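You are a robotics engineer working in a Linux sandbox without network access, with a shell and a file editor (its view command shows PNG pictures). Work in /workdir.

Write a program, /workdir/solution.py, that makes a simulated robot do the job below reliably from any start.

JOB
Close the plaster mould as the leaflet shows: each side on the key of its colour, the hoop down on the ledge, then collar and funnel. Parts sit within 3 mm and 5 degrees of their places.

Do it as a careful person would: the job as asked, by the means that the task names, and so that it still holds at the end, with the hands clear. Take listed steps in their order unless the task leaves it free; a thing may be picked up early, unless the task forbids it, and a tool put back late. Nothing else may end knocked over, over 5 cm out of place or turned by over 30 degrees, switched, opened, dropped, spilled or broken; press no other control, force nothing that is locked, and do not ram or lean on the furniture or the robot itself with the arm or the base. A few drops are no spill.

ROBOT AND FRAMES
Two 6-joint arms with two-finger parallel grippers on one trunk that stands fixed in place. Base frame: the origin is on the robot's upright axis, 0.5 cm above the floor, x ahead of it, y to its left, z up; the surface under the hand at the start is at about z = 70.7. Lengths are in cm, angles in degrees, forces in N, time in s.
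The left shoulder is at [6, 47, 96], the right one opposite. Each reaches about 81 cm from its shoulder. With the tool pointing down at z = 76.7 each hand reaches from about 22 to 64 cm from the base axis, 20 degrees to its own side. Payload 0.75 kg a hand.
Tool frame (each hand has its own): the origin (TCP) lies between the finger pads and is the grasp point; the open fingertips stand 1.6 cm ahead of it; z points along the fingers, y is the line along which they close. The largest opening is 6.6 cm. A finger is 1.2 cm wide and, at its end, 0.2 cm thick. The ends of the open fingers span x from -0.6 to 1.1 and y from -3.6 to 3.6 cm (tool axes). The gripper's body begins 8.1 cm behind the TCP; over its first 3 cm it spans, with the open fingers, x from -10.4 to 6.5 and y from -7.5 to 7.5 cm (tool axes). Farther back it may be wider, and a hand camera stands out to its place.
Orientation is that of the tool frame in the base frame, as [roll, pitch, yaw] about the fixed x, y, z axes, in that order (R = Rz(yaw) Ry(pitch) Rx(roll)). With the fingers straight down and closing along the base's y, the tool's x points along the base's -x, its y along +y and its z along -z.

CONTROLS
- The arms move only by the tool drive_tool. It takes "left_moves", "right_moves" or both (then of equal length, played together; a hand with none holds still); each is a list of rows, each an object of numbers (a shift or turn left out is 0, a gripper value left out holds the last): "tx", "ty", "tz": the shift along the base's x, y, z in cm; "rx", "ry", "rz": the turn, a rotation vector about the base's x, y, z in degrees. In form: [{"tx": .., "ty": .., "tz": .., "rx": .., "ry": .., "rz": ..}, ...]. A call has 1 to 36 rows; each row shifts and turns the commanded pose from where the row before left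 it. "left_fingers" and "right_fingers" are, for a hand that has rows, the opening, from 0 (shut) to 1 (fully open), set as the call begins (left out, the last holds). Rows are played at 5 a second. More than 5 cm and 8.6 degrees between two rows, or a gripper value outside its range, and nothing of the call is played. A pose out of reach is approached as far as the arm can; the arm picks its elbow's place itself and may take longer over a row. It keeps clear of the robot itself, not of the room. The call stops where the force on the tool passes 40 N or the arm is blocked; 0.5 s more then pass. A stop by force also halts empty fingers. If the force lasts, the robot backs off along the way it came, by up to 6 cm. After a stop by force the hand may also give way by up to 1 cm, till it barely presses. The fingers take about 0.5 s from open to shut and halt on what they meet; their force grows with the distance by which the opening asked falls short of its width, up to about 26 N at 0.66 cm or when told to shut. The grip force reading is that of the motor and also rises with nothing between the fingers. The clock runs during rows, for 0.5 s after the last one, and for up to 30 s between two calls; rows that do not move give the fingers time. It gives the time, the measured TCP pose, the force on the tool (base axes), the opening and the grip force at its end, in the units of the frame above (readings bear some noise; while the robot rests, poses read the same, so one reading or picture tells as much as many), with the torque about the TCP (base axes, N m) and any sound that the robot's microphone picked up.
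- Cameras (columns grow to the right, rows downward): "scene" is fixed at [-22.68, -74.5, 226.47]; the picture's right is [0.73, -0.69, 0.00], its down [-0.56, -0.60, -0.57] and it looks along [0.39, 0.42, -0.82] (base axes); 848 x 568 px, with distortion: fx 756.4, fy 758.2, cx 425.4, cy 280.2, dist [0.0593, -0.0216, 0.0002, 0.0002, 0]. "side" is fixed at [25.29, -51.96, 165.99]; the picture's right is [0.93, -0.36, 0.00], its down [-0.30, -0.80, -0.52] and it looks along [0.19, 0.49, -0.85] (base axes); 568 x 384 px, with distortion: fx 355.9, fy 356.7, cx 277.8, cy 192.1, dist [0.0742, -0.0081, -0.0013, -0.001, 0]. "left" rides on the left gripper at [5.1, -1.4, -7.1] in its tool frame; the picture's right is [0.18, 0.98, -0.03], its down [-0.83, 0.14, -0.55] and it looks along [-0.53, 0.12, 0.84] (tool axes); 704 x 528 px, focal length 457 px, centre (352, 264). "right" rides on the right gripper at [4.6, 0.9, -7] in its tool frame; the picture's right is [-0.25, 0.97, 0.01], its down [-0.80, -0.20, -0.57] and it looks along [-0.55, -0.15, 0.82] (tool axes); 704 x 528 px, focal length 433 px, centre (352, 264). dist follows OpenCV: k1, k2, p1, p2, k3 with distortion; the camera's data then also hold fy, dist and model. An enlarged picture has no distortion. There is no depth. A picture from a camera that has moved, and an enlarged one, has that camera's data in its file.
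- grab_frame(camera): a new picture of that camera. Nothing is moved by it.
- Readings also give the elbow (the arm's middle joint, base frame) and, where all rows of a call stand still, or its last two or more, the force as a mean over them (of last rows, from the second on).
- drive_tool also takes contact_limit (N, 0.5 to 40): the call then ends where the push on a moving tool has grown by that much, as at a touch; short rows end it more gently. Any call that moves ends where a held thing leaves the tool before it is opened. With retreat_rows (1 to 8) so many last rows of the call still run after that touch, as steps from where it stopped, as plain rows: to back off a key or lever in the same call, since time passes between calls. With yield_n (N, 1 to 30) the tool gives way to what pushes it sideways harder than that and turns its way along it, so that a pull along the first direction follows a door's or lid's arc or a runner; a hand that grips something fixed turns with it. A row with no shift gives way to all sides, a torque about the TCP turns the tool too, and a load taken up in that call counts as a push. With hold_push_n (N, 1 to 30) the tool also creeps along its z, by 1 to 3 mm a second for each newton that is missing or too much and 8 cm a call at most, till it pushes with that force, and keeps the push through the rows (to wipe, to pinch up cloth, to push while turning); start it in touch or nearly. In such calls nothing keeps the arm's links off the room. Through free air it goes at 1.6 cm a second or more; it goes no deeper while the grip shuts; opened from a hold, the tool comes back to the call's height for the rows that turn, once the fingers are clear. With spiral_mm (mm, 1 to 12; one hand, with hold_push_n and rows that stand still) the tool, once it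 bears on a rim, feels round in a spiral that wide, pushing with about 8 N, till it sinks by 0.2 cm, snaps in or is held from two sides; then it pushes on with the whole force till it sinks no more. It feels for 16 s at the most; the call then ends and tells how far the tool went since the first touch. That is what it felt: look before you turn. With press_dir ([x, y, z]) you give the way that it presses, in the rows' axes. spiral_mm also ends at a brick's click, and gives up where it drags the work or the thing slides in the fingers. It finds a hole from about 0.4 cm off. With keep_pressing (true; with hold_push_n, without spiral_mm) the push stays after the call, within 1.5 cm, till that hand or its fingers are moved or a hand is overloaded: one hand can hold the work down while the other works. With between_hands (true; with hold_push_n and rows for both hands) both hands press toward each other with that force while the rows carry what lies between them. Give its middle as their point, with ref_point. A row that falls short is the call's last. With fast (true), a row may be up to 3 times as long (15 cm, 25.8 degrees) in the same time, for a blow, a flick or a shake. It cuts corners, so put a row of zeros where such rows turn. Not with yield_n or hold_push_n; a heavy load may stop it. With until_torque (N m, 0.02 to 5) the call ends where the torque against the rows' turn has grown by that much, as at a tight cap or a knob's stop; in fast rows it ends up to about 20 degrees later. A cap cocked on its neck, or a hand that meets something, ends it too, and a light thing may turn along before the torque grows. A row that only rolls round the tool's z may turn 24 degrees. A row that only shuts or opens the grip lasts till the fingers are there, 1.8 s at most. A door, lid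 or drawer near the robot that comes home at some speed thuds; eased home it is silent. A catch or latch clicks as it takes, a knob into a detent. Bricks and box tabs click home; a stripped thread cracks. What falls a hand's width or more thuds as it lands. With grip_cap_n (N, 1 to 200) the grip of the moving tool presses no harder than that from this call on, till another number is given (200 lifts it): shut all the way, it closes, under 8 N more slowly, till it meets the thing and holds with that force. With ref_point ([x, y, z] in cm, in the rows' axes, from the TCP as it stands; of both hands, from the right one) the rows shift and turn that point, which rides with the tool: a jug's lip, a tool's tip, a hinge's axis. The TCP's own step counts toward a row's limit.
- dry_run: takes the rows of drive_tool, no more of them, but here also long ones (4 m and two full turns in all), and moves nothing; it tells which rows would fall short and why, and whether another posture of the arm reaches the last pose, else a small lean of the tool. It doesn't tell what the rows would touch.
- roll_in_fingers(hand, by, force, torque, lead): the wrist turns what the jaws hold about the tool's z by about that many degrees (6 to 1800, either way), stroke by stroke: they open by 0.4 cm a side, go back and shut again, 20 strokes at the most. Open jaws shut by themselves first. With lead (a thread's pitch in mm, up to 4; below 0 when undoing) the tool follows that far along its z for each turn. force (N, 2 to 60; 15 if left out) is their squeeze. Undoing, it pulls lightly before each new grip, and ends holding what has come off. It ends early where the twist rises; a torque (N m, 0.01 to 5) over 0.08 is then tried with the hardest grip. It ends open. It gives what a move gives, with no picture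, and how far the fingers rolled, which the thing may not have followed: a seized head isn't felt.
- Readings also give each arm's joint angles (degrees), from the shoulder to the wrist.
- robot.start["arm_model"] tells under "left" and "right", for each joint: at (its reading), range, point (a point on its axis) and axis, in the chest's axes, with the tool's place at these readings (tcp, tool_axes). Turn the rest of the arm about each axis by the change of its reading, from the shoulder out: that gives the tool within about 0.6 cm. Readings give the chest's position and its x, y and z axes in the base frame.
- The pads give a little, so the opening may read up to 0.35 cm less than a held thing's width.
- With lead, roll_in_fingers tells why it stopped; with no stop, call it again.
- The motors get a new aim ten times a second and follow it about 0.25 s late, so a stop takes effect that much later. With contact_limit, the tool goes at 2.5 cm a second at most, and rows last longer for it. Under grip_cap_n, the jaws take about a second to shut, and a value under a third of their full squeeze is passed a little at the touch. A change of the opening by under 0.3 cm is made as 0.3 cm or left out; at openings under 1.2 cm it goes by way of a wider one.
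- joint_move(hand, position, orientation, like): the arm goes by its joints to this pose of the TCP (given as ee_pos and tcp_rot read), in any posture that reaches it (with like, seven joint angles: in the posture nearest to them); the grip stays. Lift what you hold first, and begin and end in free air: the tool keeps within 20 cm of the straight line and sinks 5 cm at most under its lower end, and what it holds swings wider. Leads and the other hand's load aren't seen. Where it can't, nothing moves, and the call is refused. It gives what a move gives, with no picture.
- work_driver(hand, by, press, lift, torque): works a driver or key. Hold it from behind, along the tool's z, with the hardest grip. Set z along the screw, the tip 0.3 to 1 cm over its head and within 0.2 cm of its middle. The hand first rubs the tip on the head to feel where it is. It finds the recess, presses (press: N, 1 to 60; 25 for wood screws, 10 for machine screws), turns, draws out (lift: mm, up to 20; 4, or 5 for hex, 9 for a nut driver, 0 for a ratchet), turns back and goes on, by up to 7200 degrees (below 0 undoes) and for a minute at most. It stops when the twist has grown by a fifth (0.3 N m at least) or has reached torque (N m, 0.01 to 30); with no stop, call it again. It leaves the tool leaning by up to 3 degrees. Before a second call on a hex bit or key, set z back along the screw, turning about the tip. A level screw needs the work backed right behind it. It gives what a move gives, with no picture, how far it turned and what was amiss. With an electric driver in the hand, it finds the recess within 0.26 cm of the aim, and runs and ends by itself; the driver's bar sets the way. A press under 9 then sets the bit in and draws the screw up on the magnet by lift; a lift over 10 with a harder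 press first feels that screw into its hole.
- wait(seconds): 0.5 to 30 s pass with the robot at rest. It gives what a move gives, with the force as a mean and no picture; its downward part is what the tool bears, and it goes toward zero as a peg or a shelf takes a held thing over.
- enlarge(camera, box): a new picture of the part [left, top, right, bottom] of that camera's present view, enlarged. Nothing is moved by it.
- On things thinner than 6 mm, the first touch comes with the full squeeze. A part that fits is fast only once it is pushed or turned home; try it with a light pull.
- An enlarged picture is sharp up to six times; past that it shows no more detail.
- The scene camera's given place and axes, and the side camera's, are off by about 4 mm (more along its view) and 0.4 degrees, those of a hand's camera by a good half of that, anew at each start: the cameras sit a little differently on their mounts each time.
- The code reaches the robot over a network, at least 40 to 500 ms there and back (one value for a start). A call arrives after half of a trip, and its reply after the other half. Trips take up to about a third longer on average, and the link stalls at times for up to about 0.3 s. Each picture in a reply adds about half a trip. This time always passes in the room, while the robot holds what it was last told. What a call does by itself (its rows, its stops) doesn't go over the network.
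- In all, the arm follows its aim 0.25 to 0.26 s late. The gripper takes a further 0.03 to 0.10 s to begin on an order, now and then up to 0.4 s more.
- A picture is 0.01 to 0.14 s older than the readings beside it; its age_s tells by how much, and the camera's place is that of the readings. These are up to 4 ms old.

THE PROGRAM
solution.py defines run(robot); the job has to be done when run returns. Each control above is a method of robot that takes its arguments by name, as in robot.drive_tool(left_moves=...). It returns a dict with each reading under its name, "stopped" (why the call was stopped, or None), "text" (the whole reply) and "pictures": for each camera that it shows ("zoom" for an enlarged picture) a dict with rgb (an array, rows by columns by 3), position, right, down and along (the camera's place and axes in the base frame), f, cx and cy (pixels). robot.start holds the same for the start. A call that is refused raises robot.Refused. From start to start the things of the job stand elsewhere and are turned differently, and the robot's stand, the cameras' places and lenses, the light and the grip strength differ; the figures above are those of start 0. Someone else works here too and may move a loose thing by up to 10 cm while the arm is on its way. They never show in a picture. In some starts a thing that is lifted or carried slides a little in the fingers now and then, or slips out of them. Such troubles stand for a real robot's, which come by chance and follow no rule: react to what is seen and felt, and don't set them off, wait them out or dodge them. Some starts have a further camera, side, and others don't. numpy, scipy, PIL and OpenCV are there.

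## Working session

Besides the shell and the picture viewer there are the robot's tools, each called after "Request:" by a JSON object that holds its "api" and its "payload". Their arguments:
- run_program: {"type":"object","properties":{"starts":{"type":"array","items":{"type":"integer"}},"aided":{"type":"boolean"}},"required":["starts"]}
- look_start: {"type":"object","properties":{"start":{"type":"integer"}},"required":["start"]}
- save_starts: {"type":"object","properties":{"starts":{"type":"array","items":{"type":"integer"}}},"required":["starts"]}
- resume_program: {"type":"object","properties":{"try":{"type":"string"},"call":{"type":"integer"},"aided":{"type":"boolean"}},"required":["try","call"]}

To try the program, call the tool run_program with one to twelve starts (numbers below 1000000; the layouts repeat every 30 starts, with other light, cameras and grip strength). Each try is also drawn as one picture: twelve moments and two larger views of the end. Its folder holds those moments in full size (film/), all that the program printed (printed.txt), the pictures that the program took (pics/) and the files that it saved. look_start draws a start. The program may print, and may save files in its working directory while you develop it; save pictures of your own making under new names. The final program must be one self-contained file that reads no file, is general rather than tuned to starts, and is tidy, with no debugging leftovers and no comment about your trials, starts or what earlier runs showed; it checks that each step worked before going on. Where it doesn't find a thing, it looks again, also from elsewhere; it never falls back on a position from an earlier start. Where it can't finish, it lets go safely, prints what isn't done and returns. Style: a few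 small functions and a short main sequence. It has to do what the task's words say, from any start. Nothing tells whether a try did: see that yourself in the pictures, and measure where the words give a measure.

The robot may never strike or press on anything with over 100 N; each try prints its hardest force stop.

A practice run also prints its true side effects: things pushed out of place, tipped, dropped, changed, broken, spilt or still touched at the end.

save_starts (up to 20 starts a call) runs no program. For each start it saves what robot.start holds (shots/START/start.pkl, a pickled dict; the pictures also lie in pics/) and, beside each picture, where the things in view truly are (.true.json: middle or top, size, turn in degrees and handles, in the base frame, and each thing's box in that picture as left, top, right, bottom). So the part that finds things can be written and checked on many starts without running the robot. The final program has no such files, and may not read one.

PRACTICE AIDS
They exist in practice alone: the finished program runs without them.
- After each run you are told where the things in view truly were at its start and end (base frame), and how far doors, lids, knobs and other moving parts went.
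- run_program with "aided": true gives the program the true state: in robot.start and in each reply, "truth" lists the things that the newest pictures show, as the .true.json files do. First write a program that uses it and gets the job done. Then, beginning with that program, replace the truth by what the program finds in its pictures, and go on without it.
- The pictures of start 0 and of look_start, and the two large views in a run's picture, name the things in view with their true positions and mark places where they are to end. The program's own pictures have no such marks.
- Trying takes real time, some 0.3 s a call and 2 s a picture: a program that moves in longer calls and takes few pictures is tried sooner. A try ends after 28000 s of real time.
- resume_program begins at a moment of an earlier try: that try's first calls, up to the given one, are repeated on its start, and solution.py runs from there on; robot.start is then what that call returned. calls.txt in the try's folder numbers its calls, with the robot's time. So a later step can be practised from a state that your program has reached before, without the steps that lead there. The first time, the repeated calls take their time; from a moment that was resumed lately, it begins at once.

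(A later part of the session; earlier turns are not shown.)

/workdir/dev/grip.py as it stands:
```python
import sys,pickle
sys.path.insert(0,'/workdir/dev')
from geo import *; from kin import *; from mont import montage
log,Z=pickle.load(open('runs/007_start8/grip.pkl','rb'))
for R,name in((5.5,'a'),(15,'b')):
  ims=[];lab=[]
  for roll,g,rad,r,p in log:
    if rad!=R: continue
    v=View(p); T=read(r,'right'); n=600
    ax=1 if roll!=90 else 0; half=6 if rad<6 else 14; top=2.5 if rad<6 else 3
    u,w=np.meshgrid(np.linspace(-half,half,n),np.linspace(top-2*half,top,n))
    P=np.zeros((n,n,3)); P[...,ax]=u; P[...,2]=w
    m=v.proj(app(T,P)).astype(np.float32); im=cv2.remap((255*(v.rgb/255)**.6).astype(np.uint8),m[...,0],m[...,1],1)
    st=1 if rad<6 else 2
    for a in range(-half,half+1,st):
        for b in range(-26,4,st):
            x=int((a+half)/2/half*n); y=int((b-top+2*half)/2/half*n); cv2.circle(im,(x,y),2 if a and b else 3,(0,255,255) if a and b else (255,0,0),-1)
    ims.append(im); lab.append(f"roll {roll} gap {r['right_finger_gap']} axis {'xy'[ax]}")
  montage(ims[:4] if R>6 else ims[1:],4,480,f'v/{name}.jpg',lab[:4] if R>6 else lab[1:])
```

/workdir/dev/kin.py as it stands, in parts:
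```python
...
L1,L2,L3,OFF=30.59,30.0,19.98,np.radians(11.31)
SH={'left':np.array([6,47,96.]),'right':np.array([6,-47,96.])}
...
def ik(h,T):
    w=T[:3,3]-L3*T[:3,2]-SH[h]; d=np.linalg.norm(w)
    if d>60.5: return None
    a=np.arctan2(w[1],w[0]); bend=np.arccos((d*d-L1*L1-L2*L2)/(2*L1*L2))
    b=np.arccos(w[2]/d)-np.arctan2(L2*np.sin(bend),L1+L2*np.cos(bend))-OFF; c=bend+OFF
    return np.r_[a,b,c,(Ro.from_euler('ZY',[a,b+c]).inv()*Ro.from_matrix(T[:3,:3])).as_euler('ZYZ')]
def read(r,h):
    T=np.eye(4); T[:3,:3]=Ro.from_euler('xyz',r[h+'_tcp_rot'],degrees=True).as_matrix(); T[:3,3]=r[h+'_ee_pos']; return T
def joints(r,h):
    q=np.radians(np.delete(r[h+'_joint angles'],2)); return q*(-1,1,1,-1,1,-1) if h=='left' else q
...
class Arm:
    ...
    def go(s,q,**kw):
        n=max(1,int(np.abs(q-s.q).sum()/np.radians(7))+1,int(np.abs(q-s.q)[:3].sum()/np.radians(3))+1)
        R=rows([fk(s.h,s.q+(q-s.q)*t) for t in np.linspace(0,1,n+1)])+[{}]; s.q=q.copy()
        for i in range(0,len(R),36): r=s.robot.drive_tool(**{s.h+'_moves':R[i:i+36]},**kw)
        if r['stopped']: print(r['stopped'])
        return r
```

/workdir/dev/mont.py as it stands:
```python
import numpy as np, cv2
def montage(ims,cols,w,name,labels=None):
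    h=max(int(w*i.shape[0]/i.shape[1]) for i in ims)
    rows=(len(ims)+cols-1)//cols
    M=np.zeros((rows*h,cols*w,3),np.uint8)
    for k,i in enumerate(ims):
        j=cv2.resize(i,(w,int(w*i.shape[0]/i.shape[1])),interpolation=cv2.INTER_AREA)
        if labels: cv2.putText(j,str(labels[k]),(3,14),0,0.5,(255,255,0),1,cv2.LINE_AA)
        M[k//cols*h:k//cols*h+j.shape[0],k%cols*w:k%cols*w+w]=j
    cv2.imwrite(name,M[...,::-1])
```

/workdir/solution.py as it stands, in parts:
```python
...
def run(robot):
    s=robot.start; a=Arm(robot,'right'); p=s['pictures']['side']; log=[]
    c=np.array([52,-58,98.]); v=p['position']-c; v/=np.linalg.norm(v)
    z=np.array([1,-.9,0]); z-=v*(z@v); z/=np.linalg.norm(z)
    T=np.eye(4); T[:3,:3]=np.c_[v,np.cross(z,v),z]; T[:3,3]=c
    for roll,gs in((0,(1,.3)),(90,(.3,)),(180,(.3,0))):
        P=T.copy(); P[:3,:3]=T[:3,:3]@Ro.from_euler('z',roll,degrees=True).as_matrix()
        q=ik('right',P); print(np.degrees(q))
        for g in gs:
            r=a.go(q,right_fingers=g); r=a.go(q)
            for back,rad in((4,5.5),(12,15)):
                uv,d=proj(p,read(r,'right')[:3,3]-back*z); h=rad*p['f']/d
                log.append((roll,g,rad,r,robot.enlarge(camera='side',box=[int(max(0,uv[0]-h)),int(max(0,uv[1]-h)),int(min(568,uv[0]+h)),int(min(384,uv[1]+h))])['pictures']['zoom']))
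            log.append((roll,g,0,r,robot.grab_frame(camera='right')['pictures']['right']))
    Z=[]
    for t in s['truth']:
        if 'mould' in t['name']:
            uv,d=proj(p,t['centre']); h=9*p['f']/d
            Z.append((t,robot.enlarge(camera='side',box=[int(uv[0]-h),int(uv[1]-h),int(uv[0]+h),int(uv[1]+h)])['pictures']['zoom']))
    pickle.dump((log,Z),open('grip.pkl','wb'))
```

View /workdir/v/a.jpg

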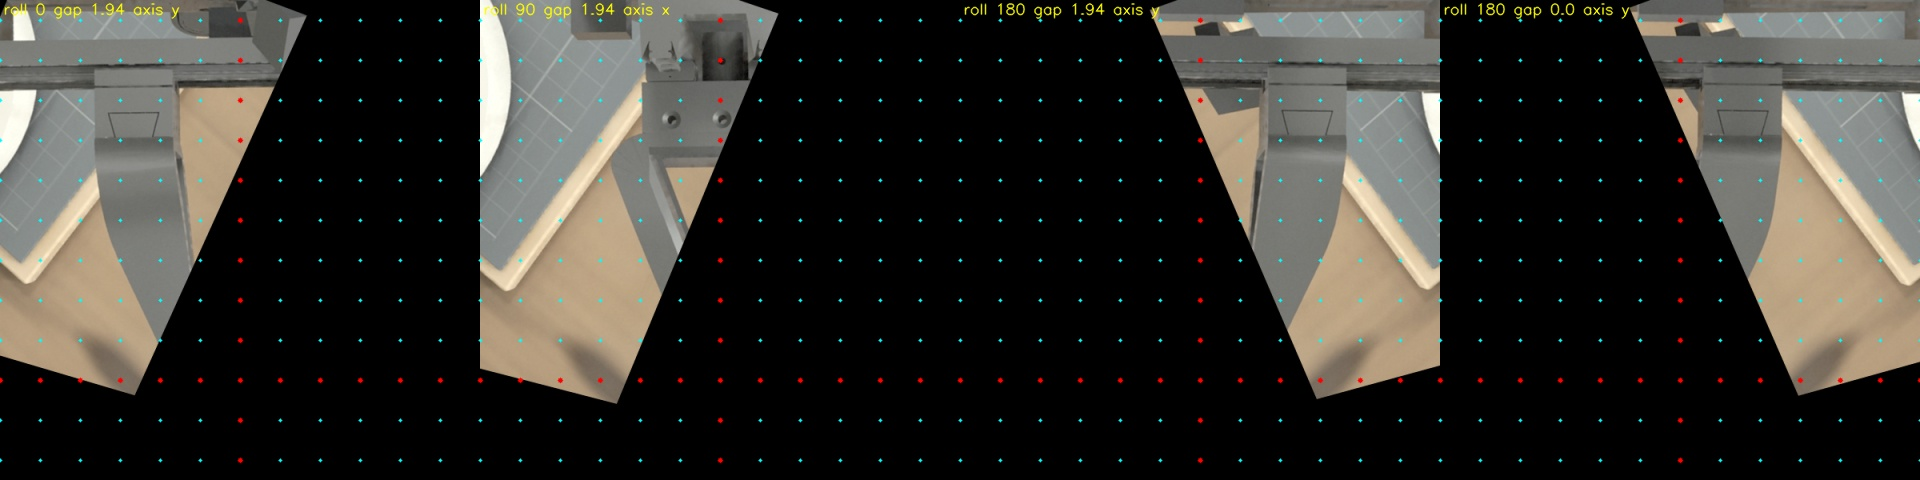

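View /workdir/v/b.jpg

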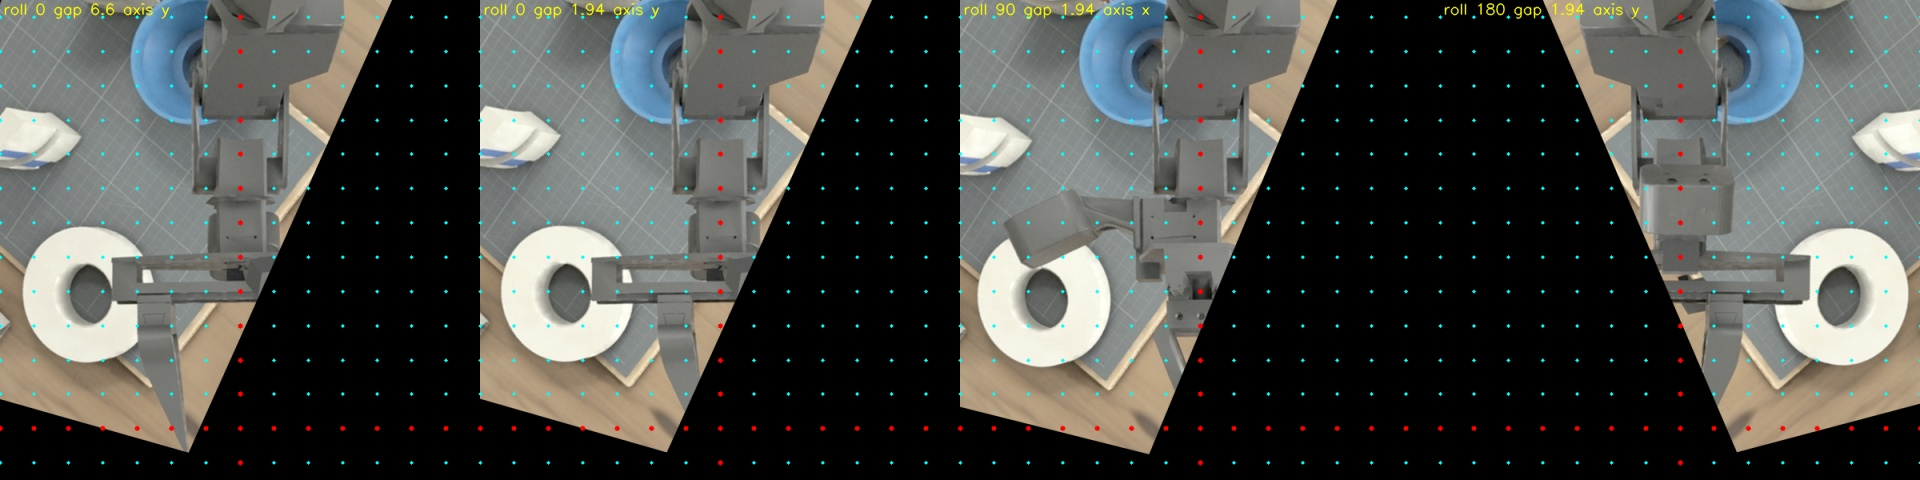

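```bash
cd /workdir && sed -i 's/c=np.array(\[52,-58,98.\])/c=np.array([56,-30,104.])/; s/z=np.array(\[1,-.9,0\])/z=np.array([1,-.5,0])/' solution.py && sed -i 's/007_start8/008_start8/' dev/grip.py && sed -i 's/for roll,gs in((0,(1,.3)),(90,(.3,)),(180,(.3,0)))/for roll,gs in((0,(1,.3,0)),(90,(.3,)),(-90,(.3,)))/' solution.py && sed -i 's/roll!=90/abs(roll)!=90/' dev/grip.py
```

```text
(no output)
```

Request:
{"api": "run_program", "payload": {"starts": [8], "aided": true}}

```text
start 8: the program ran to its end; ended at 41 s after 32 calls; force stops 0; side effects: none; picture: runs/008_start8/film.png
truly, at the start (base frame, cm): red-striped mould side middle [41.0, -24.2, 76.5], turned -53.0 degrees; blue-striped mould side middle [56.6, -25.4, 76.5], turned -52.0 degrees; green-striped mould side middle [47.8, 10.4, 76.5], turned 68.0 degrees; black-striped mould side middle [57.4, 7.5, 76.5], turned 153.0 degrees; mould hoop middle [58.1, 27.8, 73.2], turned 91.0 degrees; mould collar middle [62.1, -38.0, 73.6], turned -106.0 degrees; slip funnel middle [41.6, -33.7, 75.2], turned 78.0 degrees; mould foot middle [54.5, -6.7, 74.0], turned -94.0 degrees; grey project board middle [54.5, -6.7, 71.7], turned -94.0 degrees; middle desk unit top drawer middle [49.4, -5.9, 60.3], slid to 0.0 (shut 0.0, open 31.3)
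truly, at the end (base frame, cm): red-striped mould side middle [41.0, -24.2, 76.5], turned -53.0 degrees; blue-striped mould side middle [56.6, -25.4, 76.5], turned -52.0 degrees; green-striped mould side middle [47.8, 10.4, 76.5], turned 68.0 degrees; black-striped mould side middle [57.4, 7.5, 76.5], turned 153.0 degrees; mould hoop middle [58.1, 27.8, 73.2], turned 91.0 degrees; mould collar middle [62.1, -38.0, 73.6], turned -106.0 degrees; slip funnel middle [41.6, -33.7, 75.2], turned 78.0 degrees; mould foot middle [54.5, -6.7, 74.0], turned -94.0 degrees; leaflet middle [79.9, -12.6, 84.5], turned -91.0 degrees; grey project board middle [54.5, -6.7, 71.7], turned -94.0 degrees; middle desk unit top drawer middle [49.4, -5.9, 60.3], slid to 0.0 (shut 0.0, open 31.3)
truly, parts that move: middle desk unit top drawer slides from 0 (shut) to 313 (open) mm: 0 at the start, 0 to 0 on the way, 0 at the end
[  39.50606605   26.03840156  100.88092491 -106.32980563   77.1195722
  -12.41787182]
[  39.50606605   26.03840156  100.88092491 -106.32980563   77.1195722
   77.58212818]
[  39.50606605   26.03840156  100.88092491 -106.32980563   77.1195722
 -102.41787182]
```

```bash
cd /workdir && python3 dev/grip.py
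```

```text
(no output)
```

View /workdir/v/a.jpg

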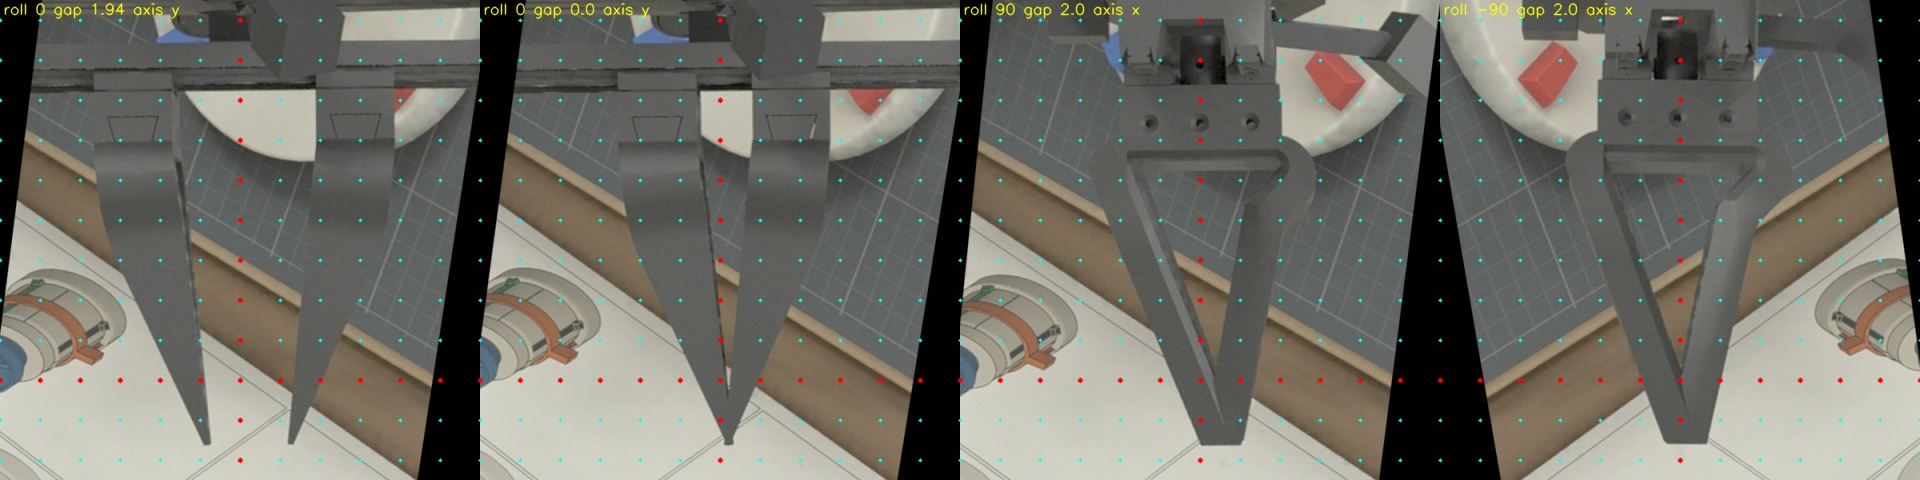

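View /workdir/v/b.jpg

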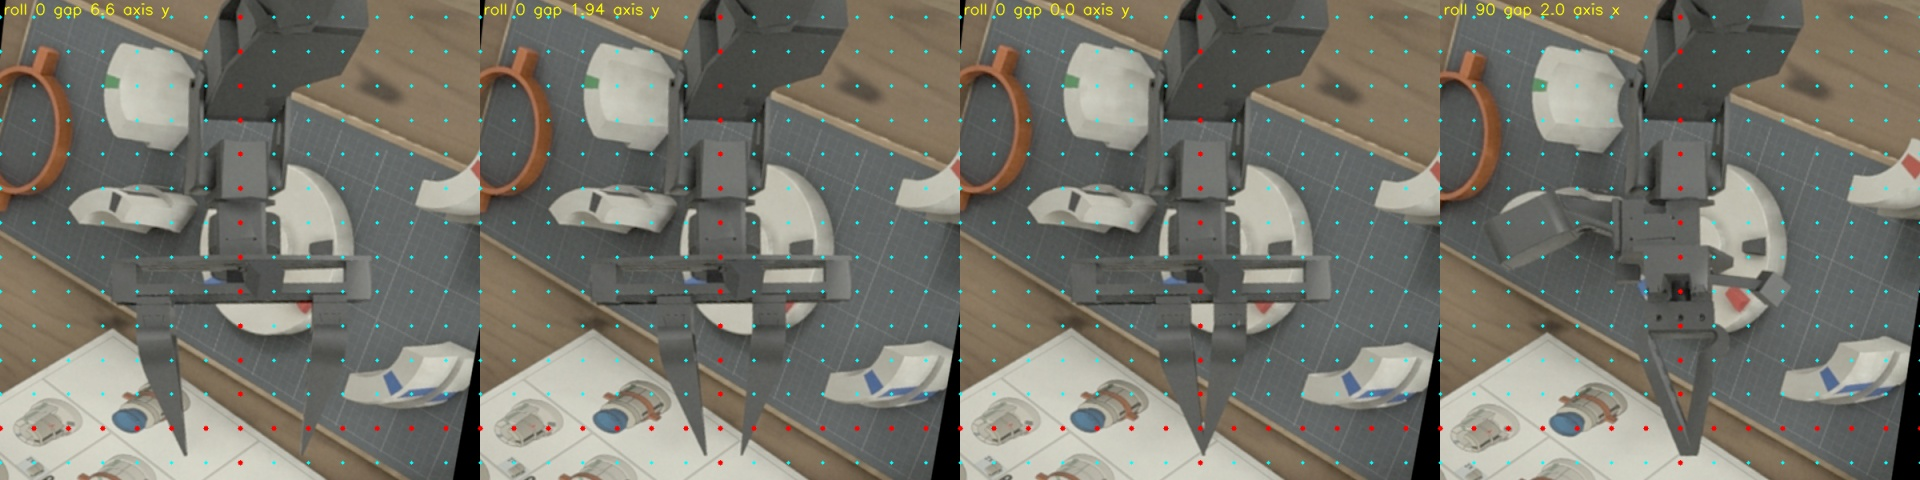

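```bash
cd /workdir && cat > solution.py <<'E'
import sys,pickle,time; sys.path.insert(0,'/workdir/dev')
from kin import *
import itertools
def proj(p,X):
    R=np.array([p['right'],p['down'],p['along']]); q=(np.array(X)-p['position'])@R.T
    return q[:,:2]/q[:,2:]*p['f']+(p['cx'],p['cy'])
def unit(v): return v/np.linalg.norm(v)
def gaze(h,point,wrist,toward,ahead):
    z=unit(point-wrist); y=unit(np.cross(z,toward)); R=np.c_[np.cross(y,z),y,z]@Ro.from_euler('y',ahead,degrees=True).as_matrix()
    T=np.eye(4); T[:3,:3]=R; T[:3,3]=wrist+L3*R[:,2]; return T
def run(robot):
    t0=time.time()
    s=robot.start; A={h:Arm(robot,h) for h in SH}; log=[]; truth={t['name']:t for t in s['truth']}
    for k in range(4):
        if k: f=np.array(truth['mould foot']['centre'])
        for h,a in A.items():
            g=1 if h=='left' else -1
            if k==0: T=gaze(h,np.array([53,0,76.]),np.array([28,g*33,118.]),(0,0,-1),14)
            if k==1: T=gaze(h,f+(-5,g*20,0),np.array([f[0]-14,f[1]*.5+g*27,129.]),(0,-g,0),22)
            if k==2: T=gaze(h,f+(-5,g*24,0),np.array([f[0]-14,f[1]*.5+g*32,129.]),(0,g,0),22)
            if k==3: T=gaze(h,f+(-3,g*14,0),np.array([f[0]-22,g*25,126.]),(-1,0,0),16)
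            q=ik(h,T)
            if k==0:
                robot.joint_move(hand=h,position=list(T[:3,3]),orientation=list(Ro.from_matrix(T[:3,:3]).as_euler('xyz',degrees=True))); a.q=q
            r=a.go(q); print(h,np.degrees(q).round(),np.degrees(q-joints(r,h)).round(2))
        P={}
        for c,p in s['pictures'].items():
            H,W=p['rgb'].shape[:2]; box=[0,0,W,H]
            if c not in A:
                uv=proj(p,np.array(list(itertools.product((-25,18),(-50,50),(-3,8))))+(f if k else (53,0,73)))
                box=[int(x) for x in np.r_[np.maximum(uv.min(0),0),np.minimum(uv.max(0),(W,H))]]
            rr=robot.enlarge(camera=c,box=box); P[c]=rr['pictures']['zoom']; truth.update({t['name']:t for t in rr['truth']})
        log.append((r,P,dict(truth)))
    pickle.dump(log,open('survey.pkl','wb')); print('real',time.time()-t0)
E
df -h /workdir | tail -1
```

```text
/dev/vda        252G  2.2G   79G   3% /
```

Request:
{"api": "run_program", "payload": {"starts": [91,95], "aided": true}}

```text
start 91: the program ran to its end; ended at 65 s after 30 calls; force stops 0; side effects: none; picture: runs/009_start91/film.png
truly, at the start (base frame, cm): red-striped mould side middle [42.3, -16.5, 76.4], turned -177.0 degrees; blue-striped mould side middle [60.0, 9.5, 76.4], turned -79.0 degrees; green-striped mould side middle [34.5, 12.6, 73.0], turned 17.0 degrees; black-striped mould side middle [59.3, -22.7, 76.4], turned -86.0 degrees; mould hoop middle [59.0, 27.6, 73.0], turned -117.0 degrees; mould collar middle [62.0, -37.5, 73.4], turned 77.0 degrees; slip funnel middle [46.1, -31.4, 75.0], turned -99.0 degrees; mould foot middle [54.5, -5.7, 73.8], turned -89.0 degrees; grey project board middle [54.5, -5.7, 71.5], turned -89.0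 degrees; middle desk unit top drawer middle [49.3, -5.3, 60.0], slid to 0.0 (shut 0.0, open 31.3)
truly, at the end (base frame, cm): red-striped mould side middle [42.3, -16.5, 76.4], turned -177.0 degrees; blue-striped mould side middle [60.0, 9.5, 76.4], turned -79.0 degrees; green-striped mould side middle [34.5, 12.6, 73.0], turned 17.0 degrees; black-striped mould side middle [59.3, -22.7, 76.4], turned -86.0 degrees; mould hoop middle [59.0, 27.6, 73.0], turned -117.0 degrees; mould collar middle [62.0, -37.5, 73.4], turned 77.0 degrees; slip funnel middle [46.1, -31.4, 75.0], turned -99.0 degrees; mould foot middle [54.5, -5.7, 73.8], turned -89.0 degrees; grey project board middle [54.5, -5.7, 71.5], turned -89.0 degrees
truly, parts that move: middle desk unit top drawer slides from 0 (shut) to 313 (open) mm: 0 at the start, 0 to 0 on the way, 0 at the end
left [-32. -16. 123. -14.  46.  28.] [ 0.23 -1.08 -0.22 -0.08 -0.08  0.02]
right [ 32. -16. 123.  14.  46. -28.] [ 0.17 -1.08 -0.02  0.08 -0.28 -0.02]
left [ -34.   11.   70.  -22.   74. -120.] [-0.22 -0.6  -0.63 -0.25 -0.06 -0.06]
right [ 26.   5.  78.  20.  78. 113.] [-0.17 -0.38 -1.09 -0.05  0.    0.42]
left [-27.   6.  77.  14.  94.  63.] [ 0.54 -1.63 -0.12  0.06  0.04  0.64]
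right [ 19.   1.  83. -19.  93. -71.] [-0.5  -1.47  0.02  0.04 -0.12 -0.42]
left [-40.  -3.  93. -12.  76. -39.] [-0.3  -1.46 -0.03 -0.36 -0.16 -0.16]
right [40. -3. 93.  2. 83. 40.] [ 0.2  -1.46  0.07  0.17 -0.21  0.26]
real 38.98611402511597

start 95: the program ran to its end; ended at 64 s after 30 calls; force stops 0; side effects: none; picture: runs/009_start95/film.png
truly, at the start (base frame, cm): red-striped mould side middle [43.4, 13.9, 75.7], turned 6.0 degrees; blue-striped mould side middle [35.1, -2.1, 72.3], turned -172.0 degrees; green-striped mould side middle [45.9, -20.1, 75.7], turned 52.0 degrees; black-striped mould side middle [62.5, -16.3, 75.7], turned 90.0 degrees; mould hoop middle [50.7, 34.5, 72.3], turned 163.0 degrees; mould collar middle [62.4, -35.2, 72.8], turned 151.0 degrees; slip funnel middle [46.1, -35.3, 74.4], turned -79.0 degrees; mould foot middle [53.9, 0.7, 73.2], turned -83.0 degrees; grey project board middle [53.9, 0.7, 70.9], turned -83.0 degrees
truly, at the end (base frame, cm): red-striped mould side middle [43.4, 13.9, 75.7], turned 6.0 degrees; blue-striped mould side middle [35.1, -2.1, 72.3], turned -172.0 degrees; green-striped mould side middle [45.9, -20.1, 75.7], turned 52.0 degrees; black-striped mould side middle [62.5, -16.3, 75.7], turned 90.0 degrees; mould hoop middle [50.7, 34.5, 72.3], turned 163.0 degrees; mould collar middle [62.4, -35.2, 72.8], turned 151.0 degrees; slip funnel middle [46.1, -35.3, 74.4], turned -79.0 degrees; mould foot middle [53.9, 0.7, 73.2], turned -83.0 degrees; grey project board middle [53.9, 0.7, 70.9], turned -83.0 degrees
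left [-32. -16. 123. -14.  46.  28.] [ 0.33 -0.98 -0.22 -0.28 -0.18  0.42]
right [ 32. -16. 123.  14.  46. -28.] [-0.33 -1.08 -0.12 -0.12 -0.38  0.08]
left [ -30.    7.   76.  -21.   76. -116.] [ 0.3  -0.14 -1.24 -0.19 -0.04 -0.58]
right [ 31.   7.  75.  21.  75. 117.] [-0.42 -0.5  -1.11  0.28 -0.05  0.35]
left [-23.   2.  82.  17.  93.  67.] [ 0.23 -1.48 -0.14  0.26  0.14  0.3 ]
right [ 24.   3.  81. -16.  94. -66.] [-0.24 -1.42 -0.13 -0.17  0.08 -0.35]
left [-40.  -4.  94.  -6.  80. -40.] [-0.35 -1.13 -0.54 -0.03  0.21 -0.18]
right [40. -4. 94.  7. 79. 40.] [ 0.35 -1.33  0.06  0.02 -0.35  0.44]
real 38.01910924911499
```

```bash
cd /workdir && python3 -c "
import pickle,sys
sys.path.insert(0,'dev')
from mont import *
L=pickle.load(open('runs/009_start91/survey.pkl','rb'))
montage([P[c]['rgb'] for r,P,t in L for c in ('scene','side','left','right')],4,400,'v/a.jpg')
"
```

```text
(no output)
```

View /workdir/v/a.jpg

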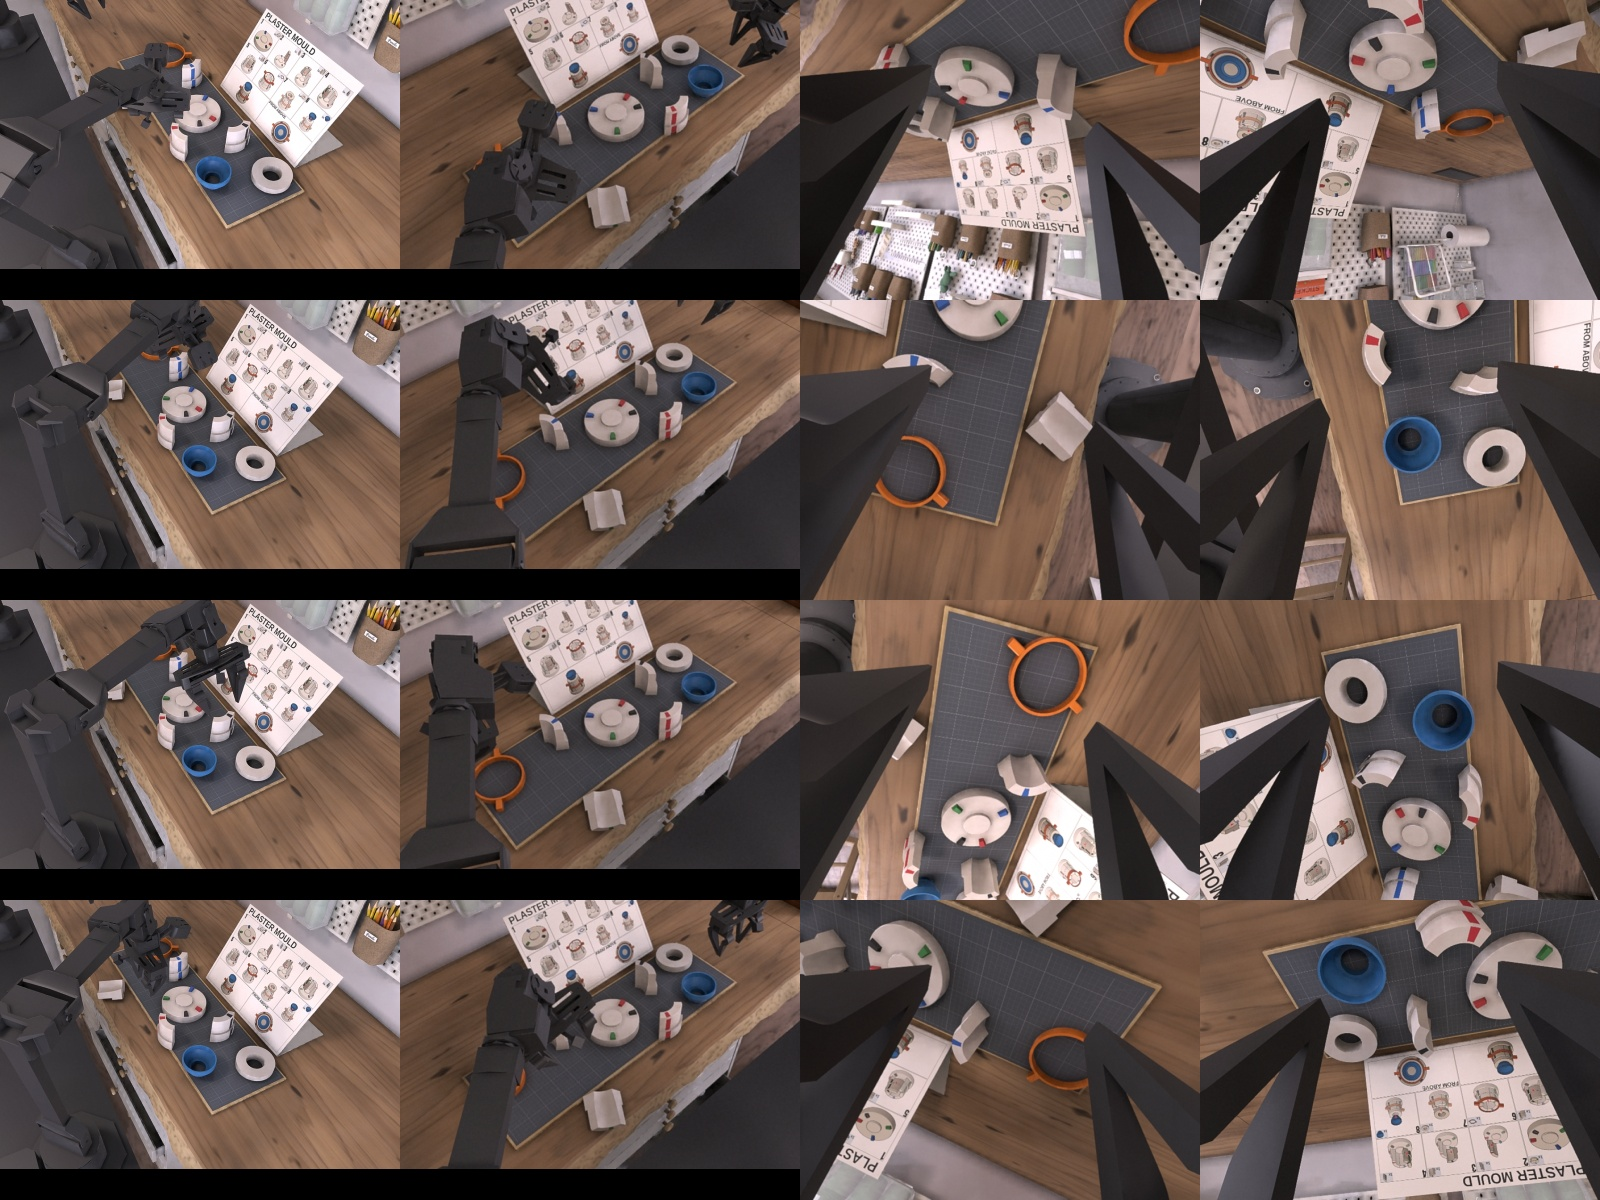

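```bash
cd /workdir && python3 - <<'E'
s=open('solution.py').read()
a=s.index("            if k==0: T=gaze"); b=s.index("            q=ik(h,T)")
s=s[:a]+'''            if k==0: T=gaze(h,np.array([48,g*21,73.]),np.array([37,g*30,133.]),(0,g,0),22)
            if k==1: T=gaze(h,f+(-5,g*24,0),np.array([f[0]-14,f[1]*.5+g*32,129.]),(-.3,g,0),22)
            if k==2: T=gaze(h,f+(-5,g*16,0),np.array([f[0]-14,f[1]*.5+g*27,131.]),(0,-g,0),22)
            if k==3: T=gaze(h,f+(0,0,4),np.array([f[0]-25,f[1]*.5+g*33,118.]),(0,0,-1),14)
'''+s[b:]
s=s.replace("; print(h,np.degrees(q).round(),np.degrees(q-joints(r,h)).round(2))","").replace("; print('real',time.time()-t0)","").replace("log.append((r,P,dict(truth)))","r['cmd']={h:a.q for h,a in A.items()}; log.append((r,P,dict(truth)))")
open('solution.py','w').write(s)
E
```

```text
(no output)
```

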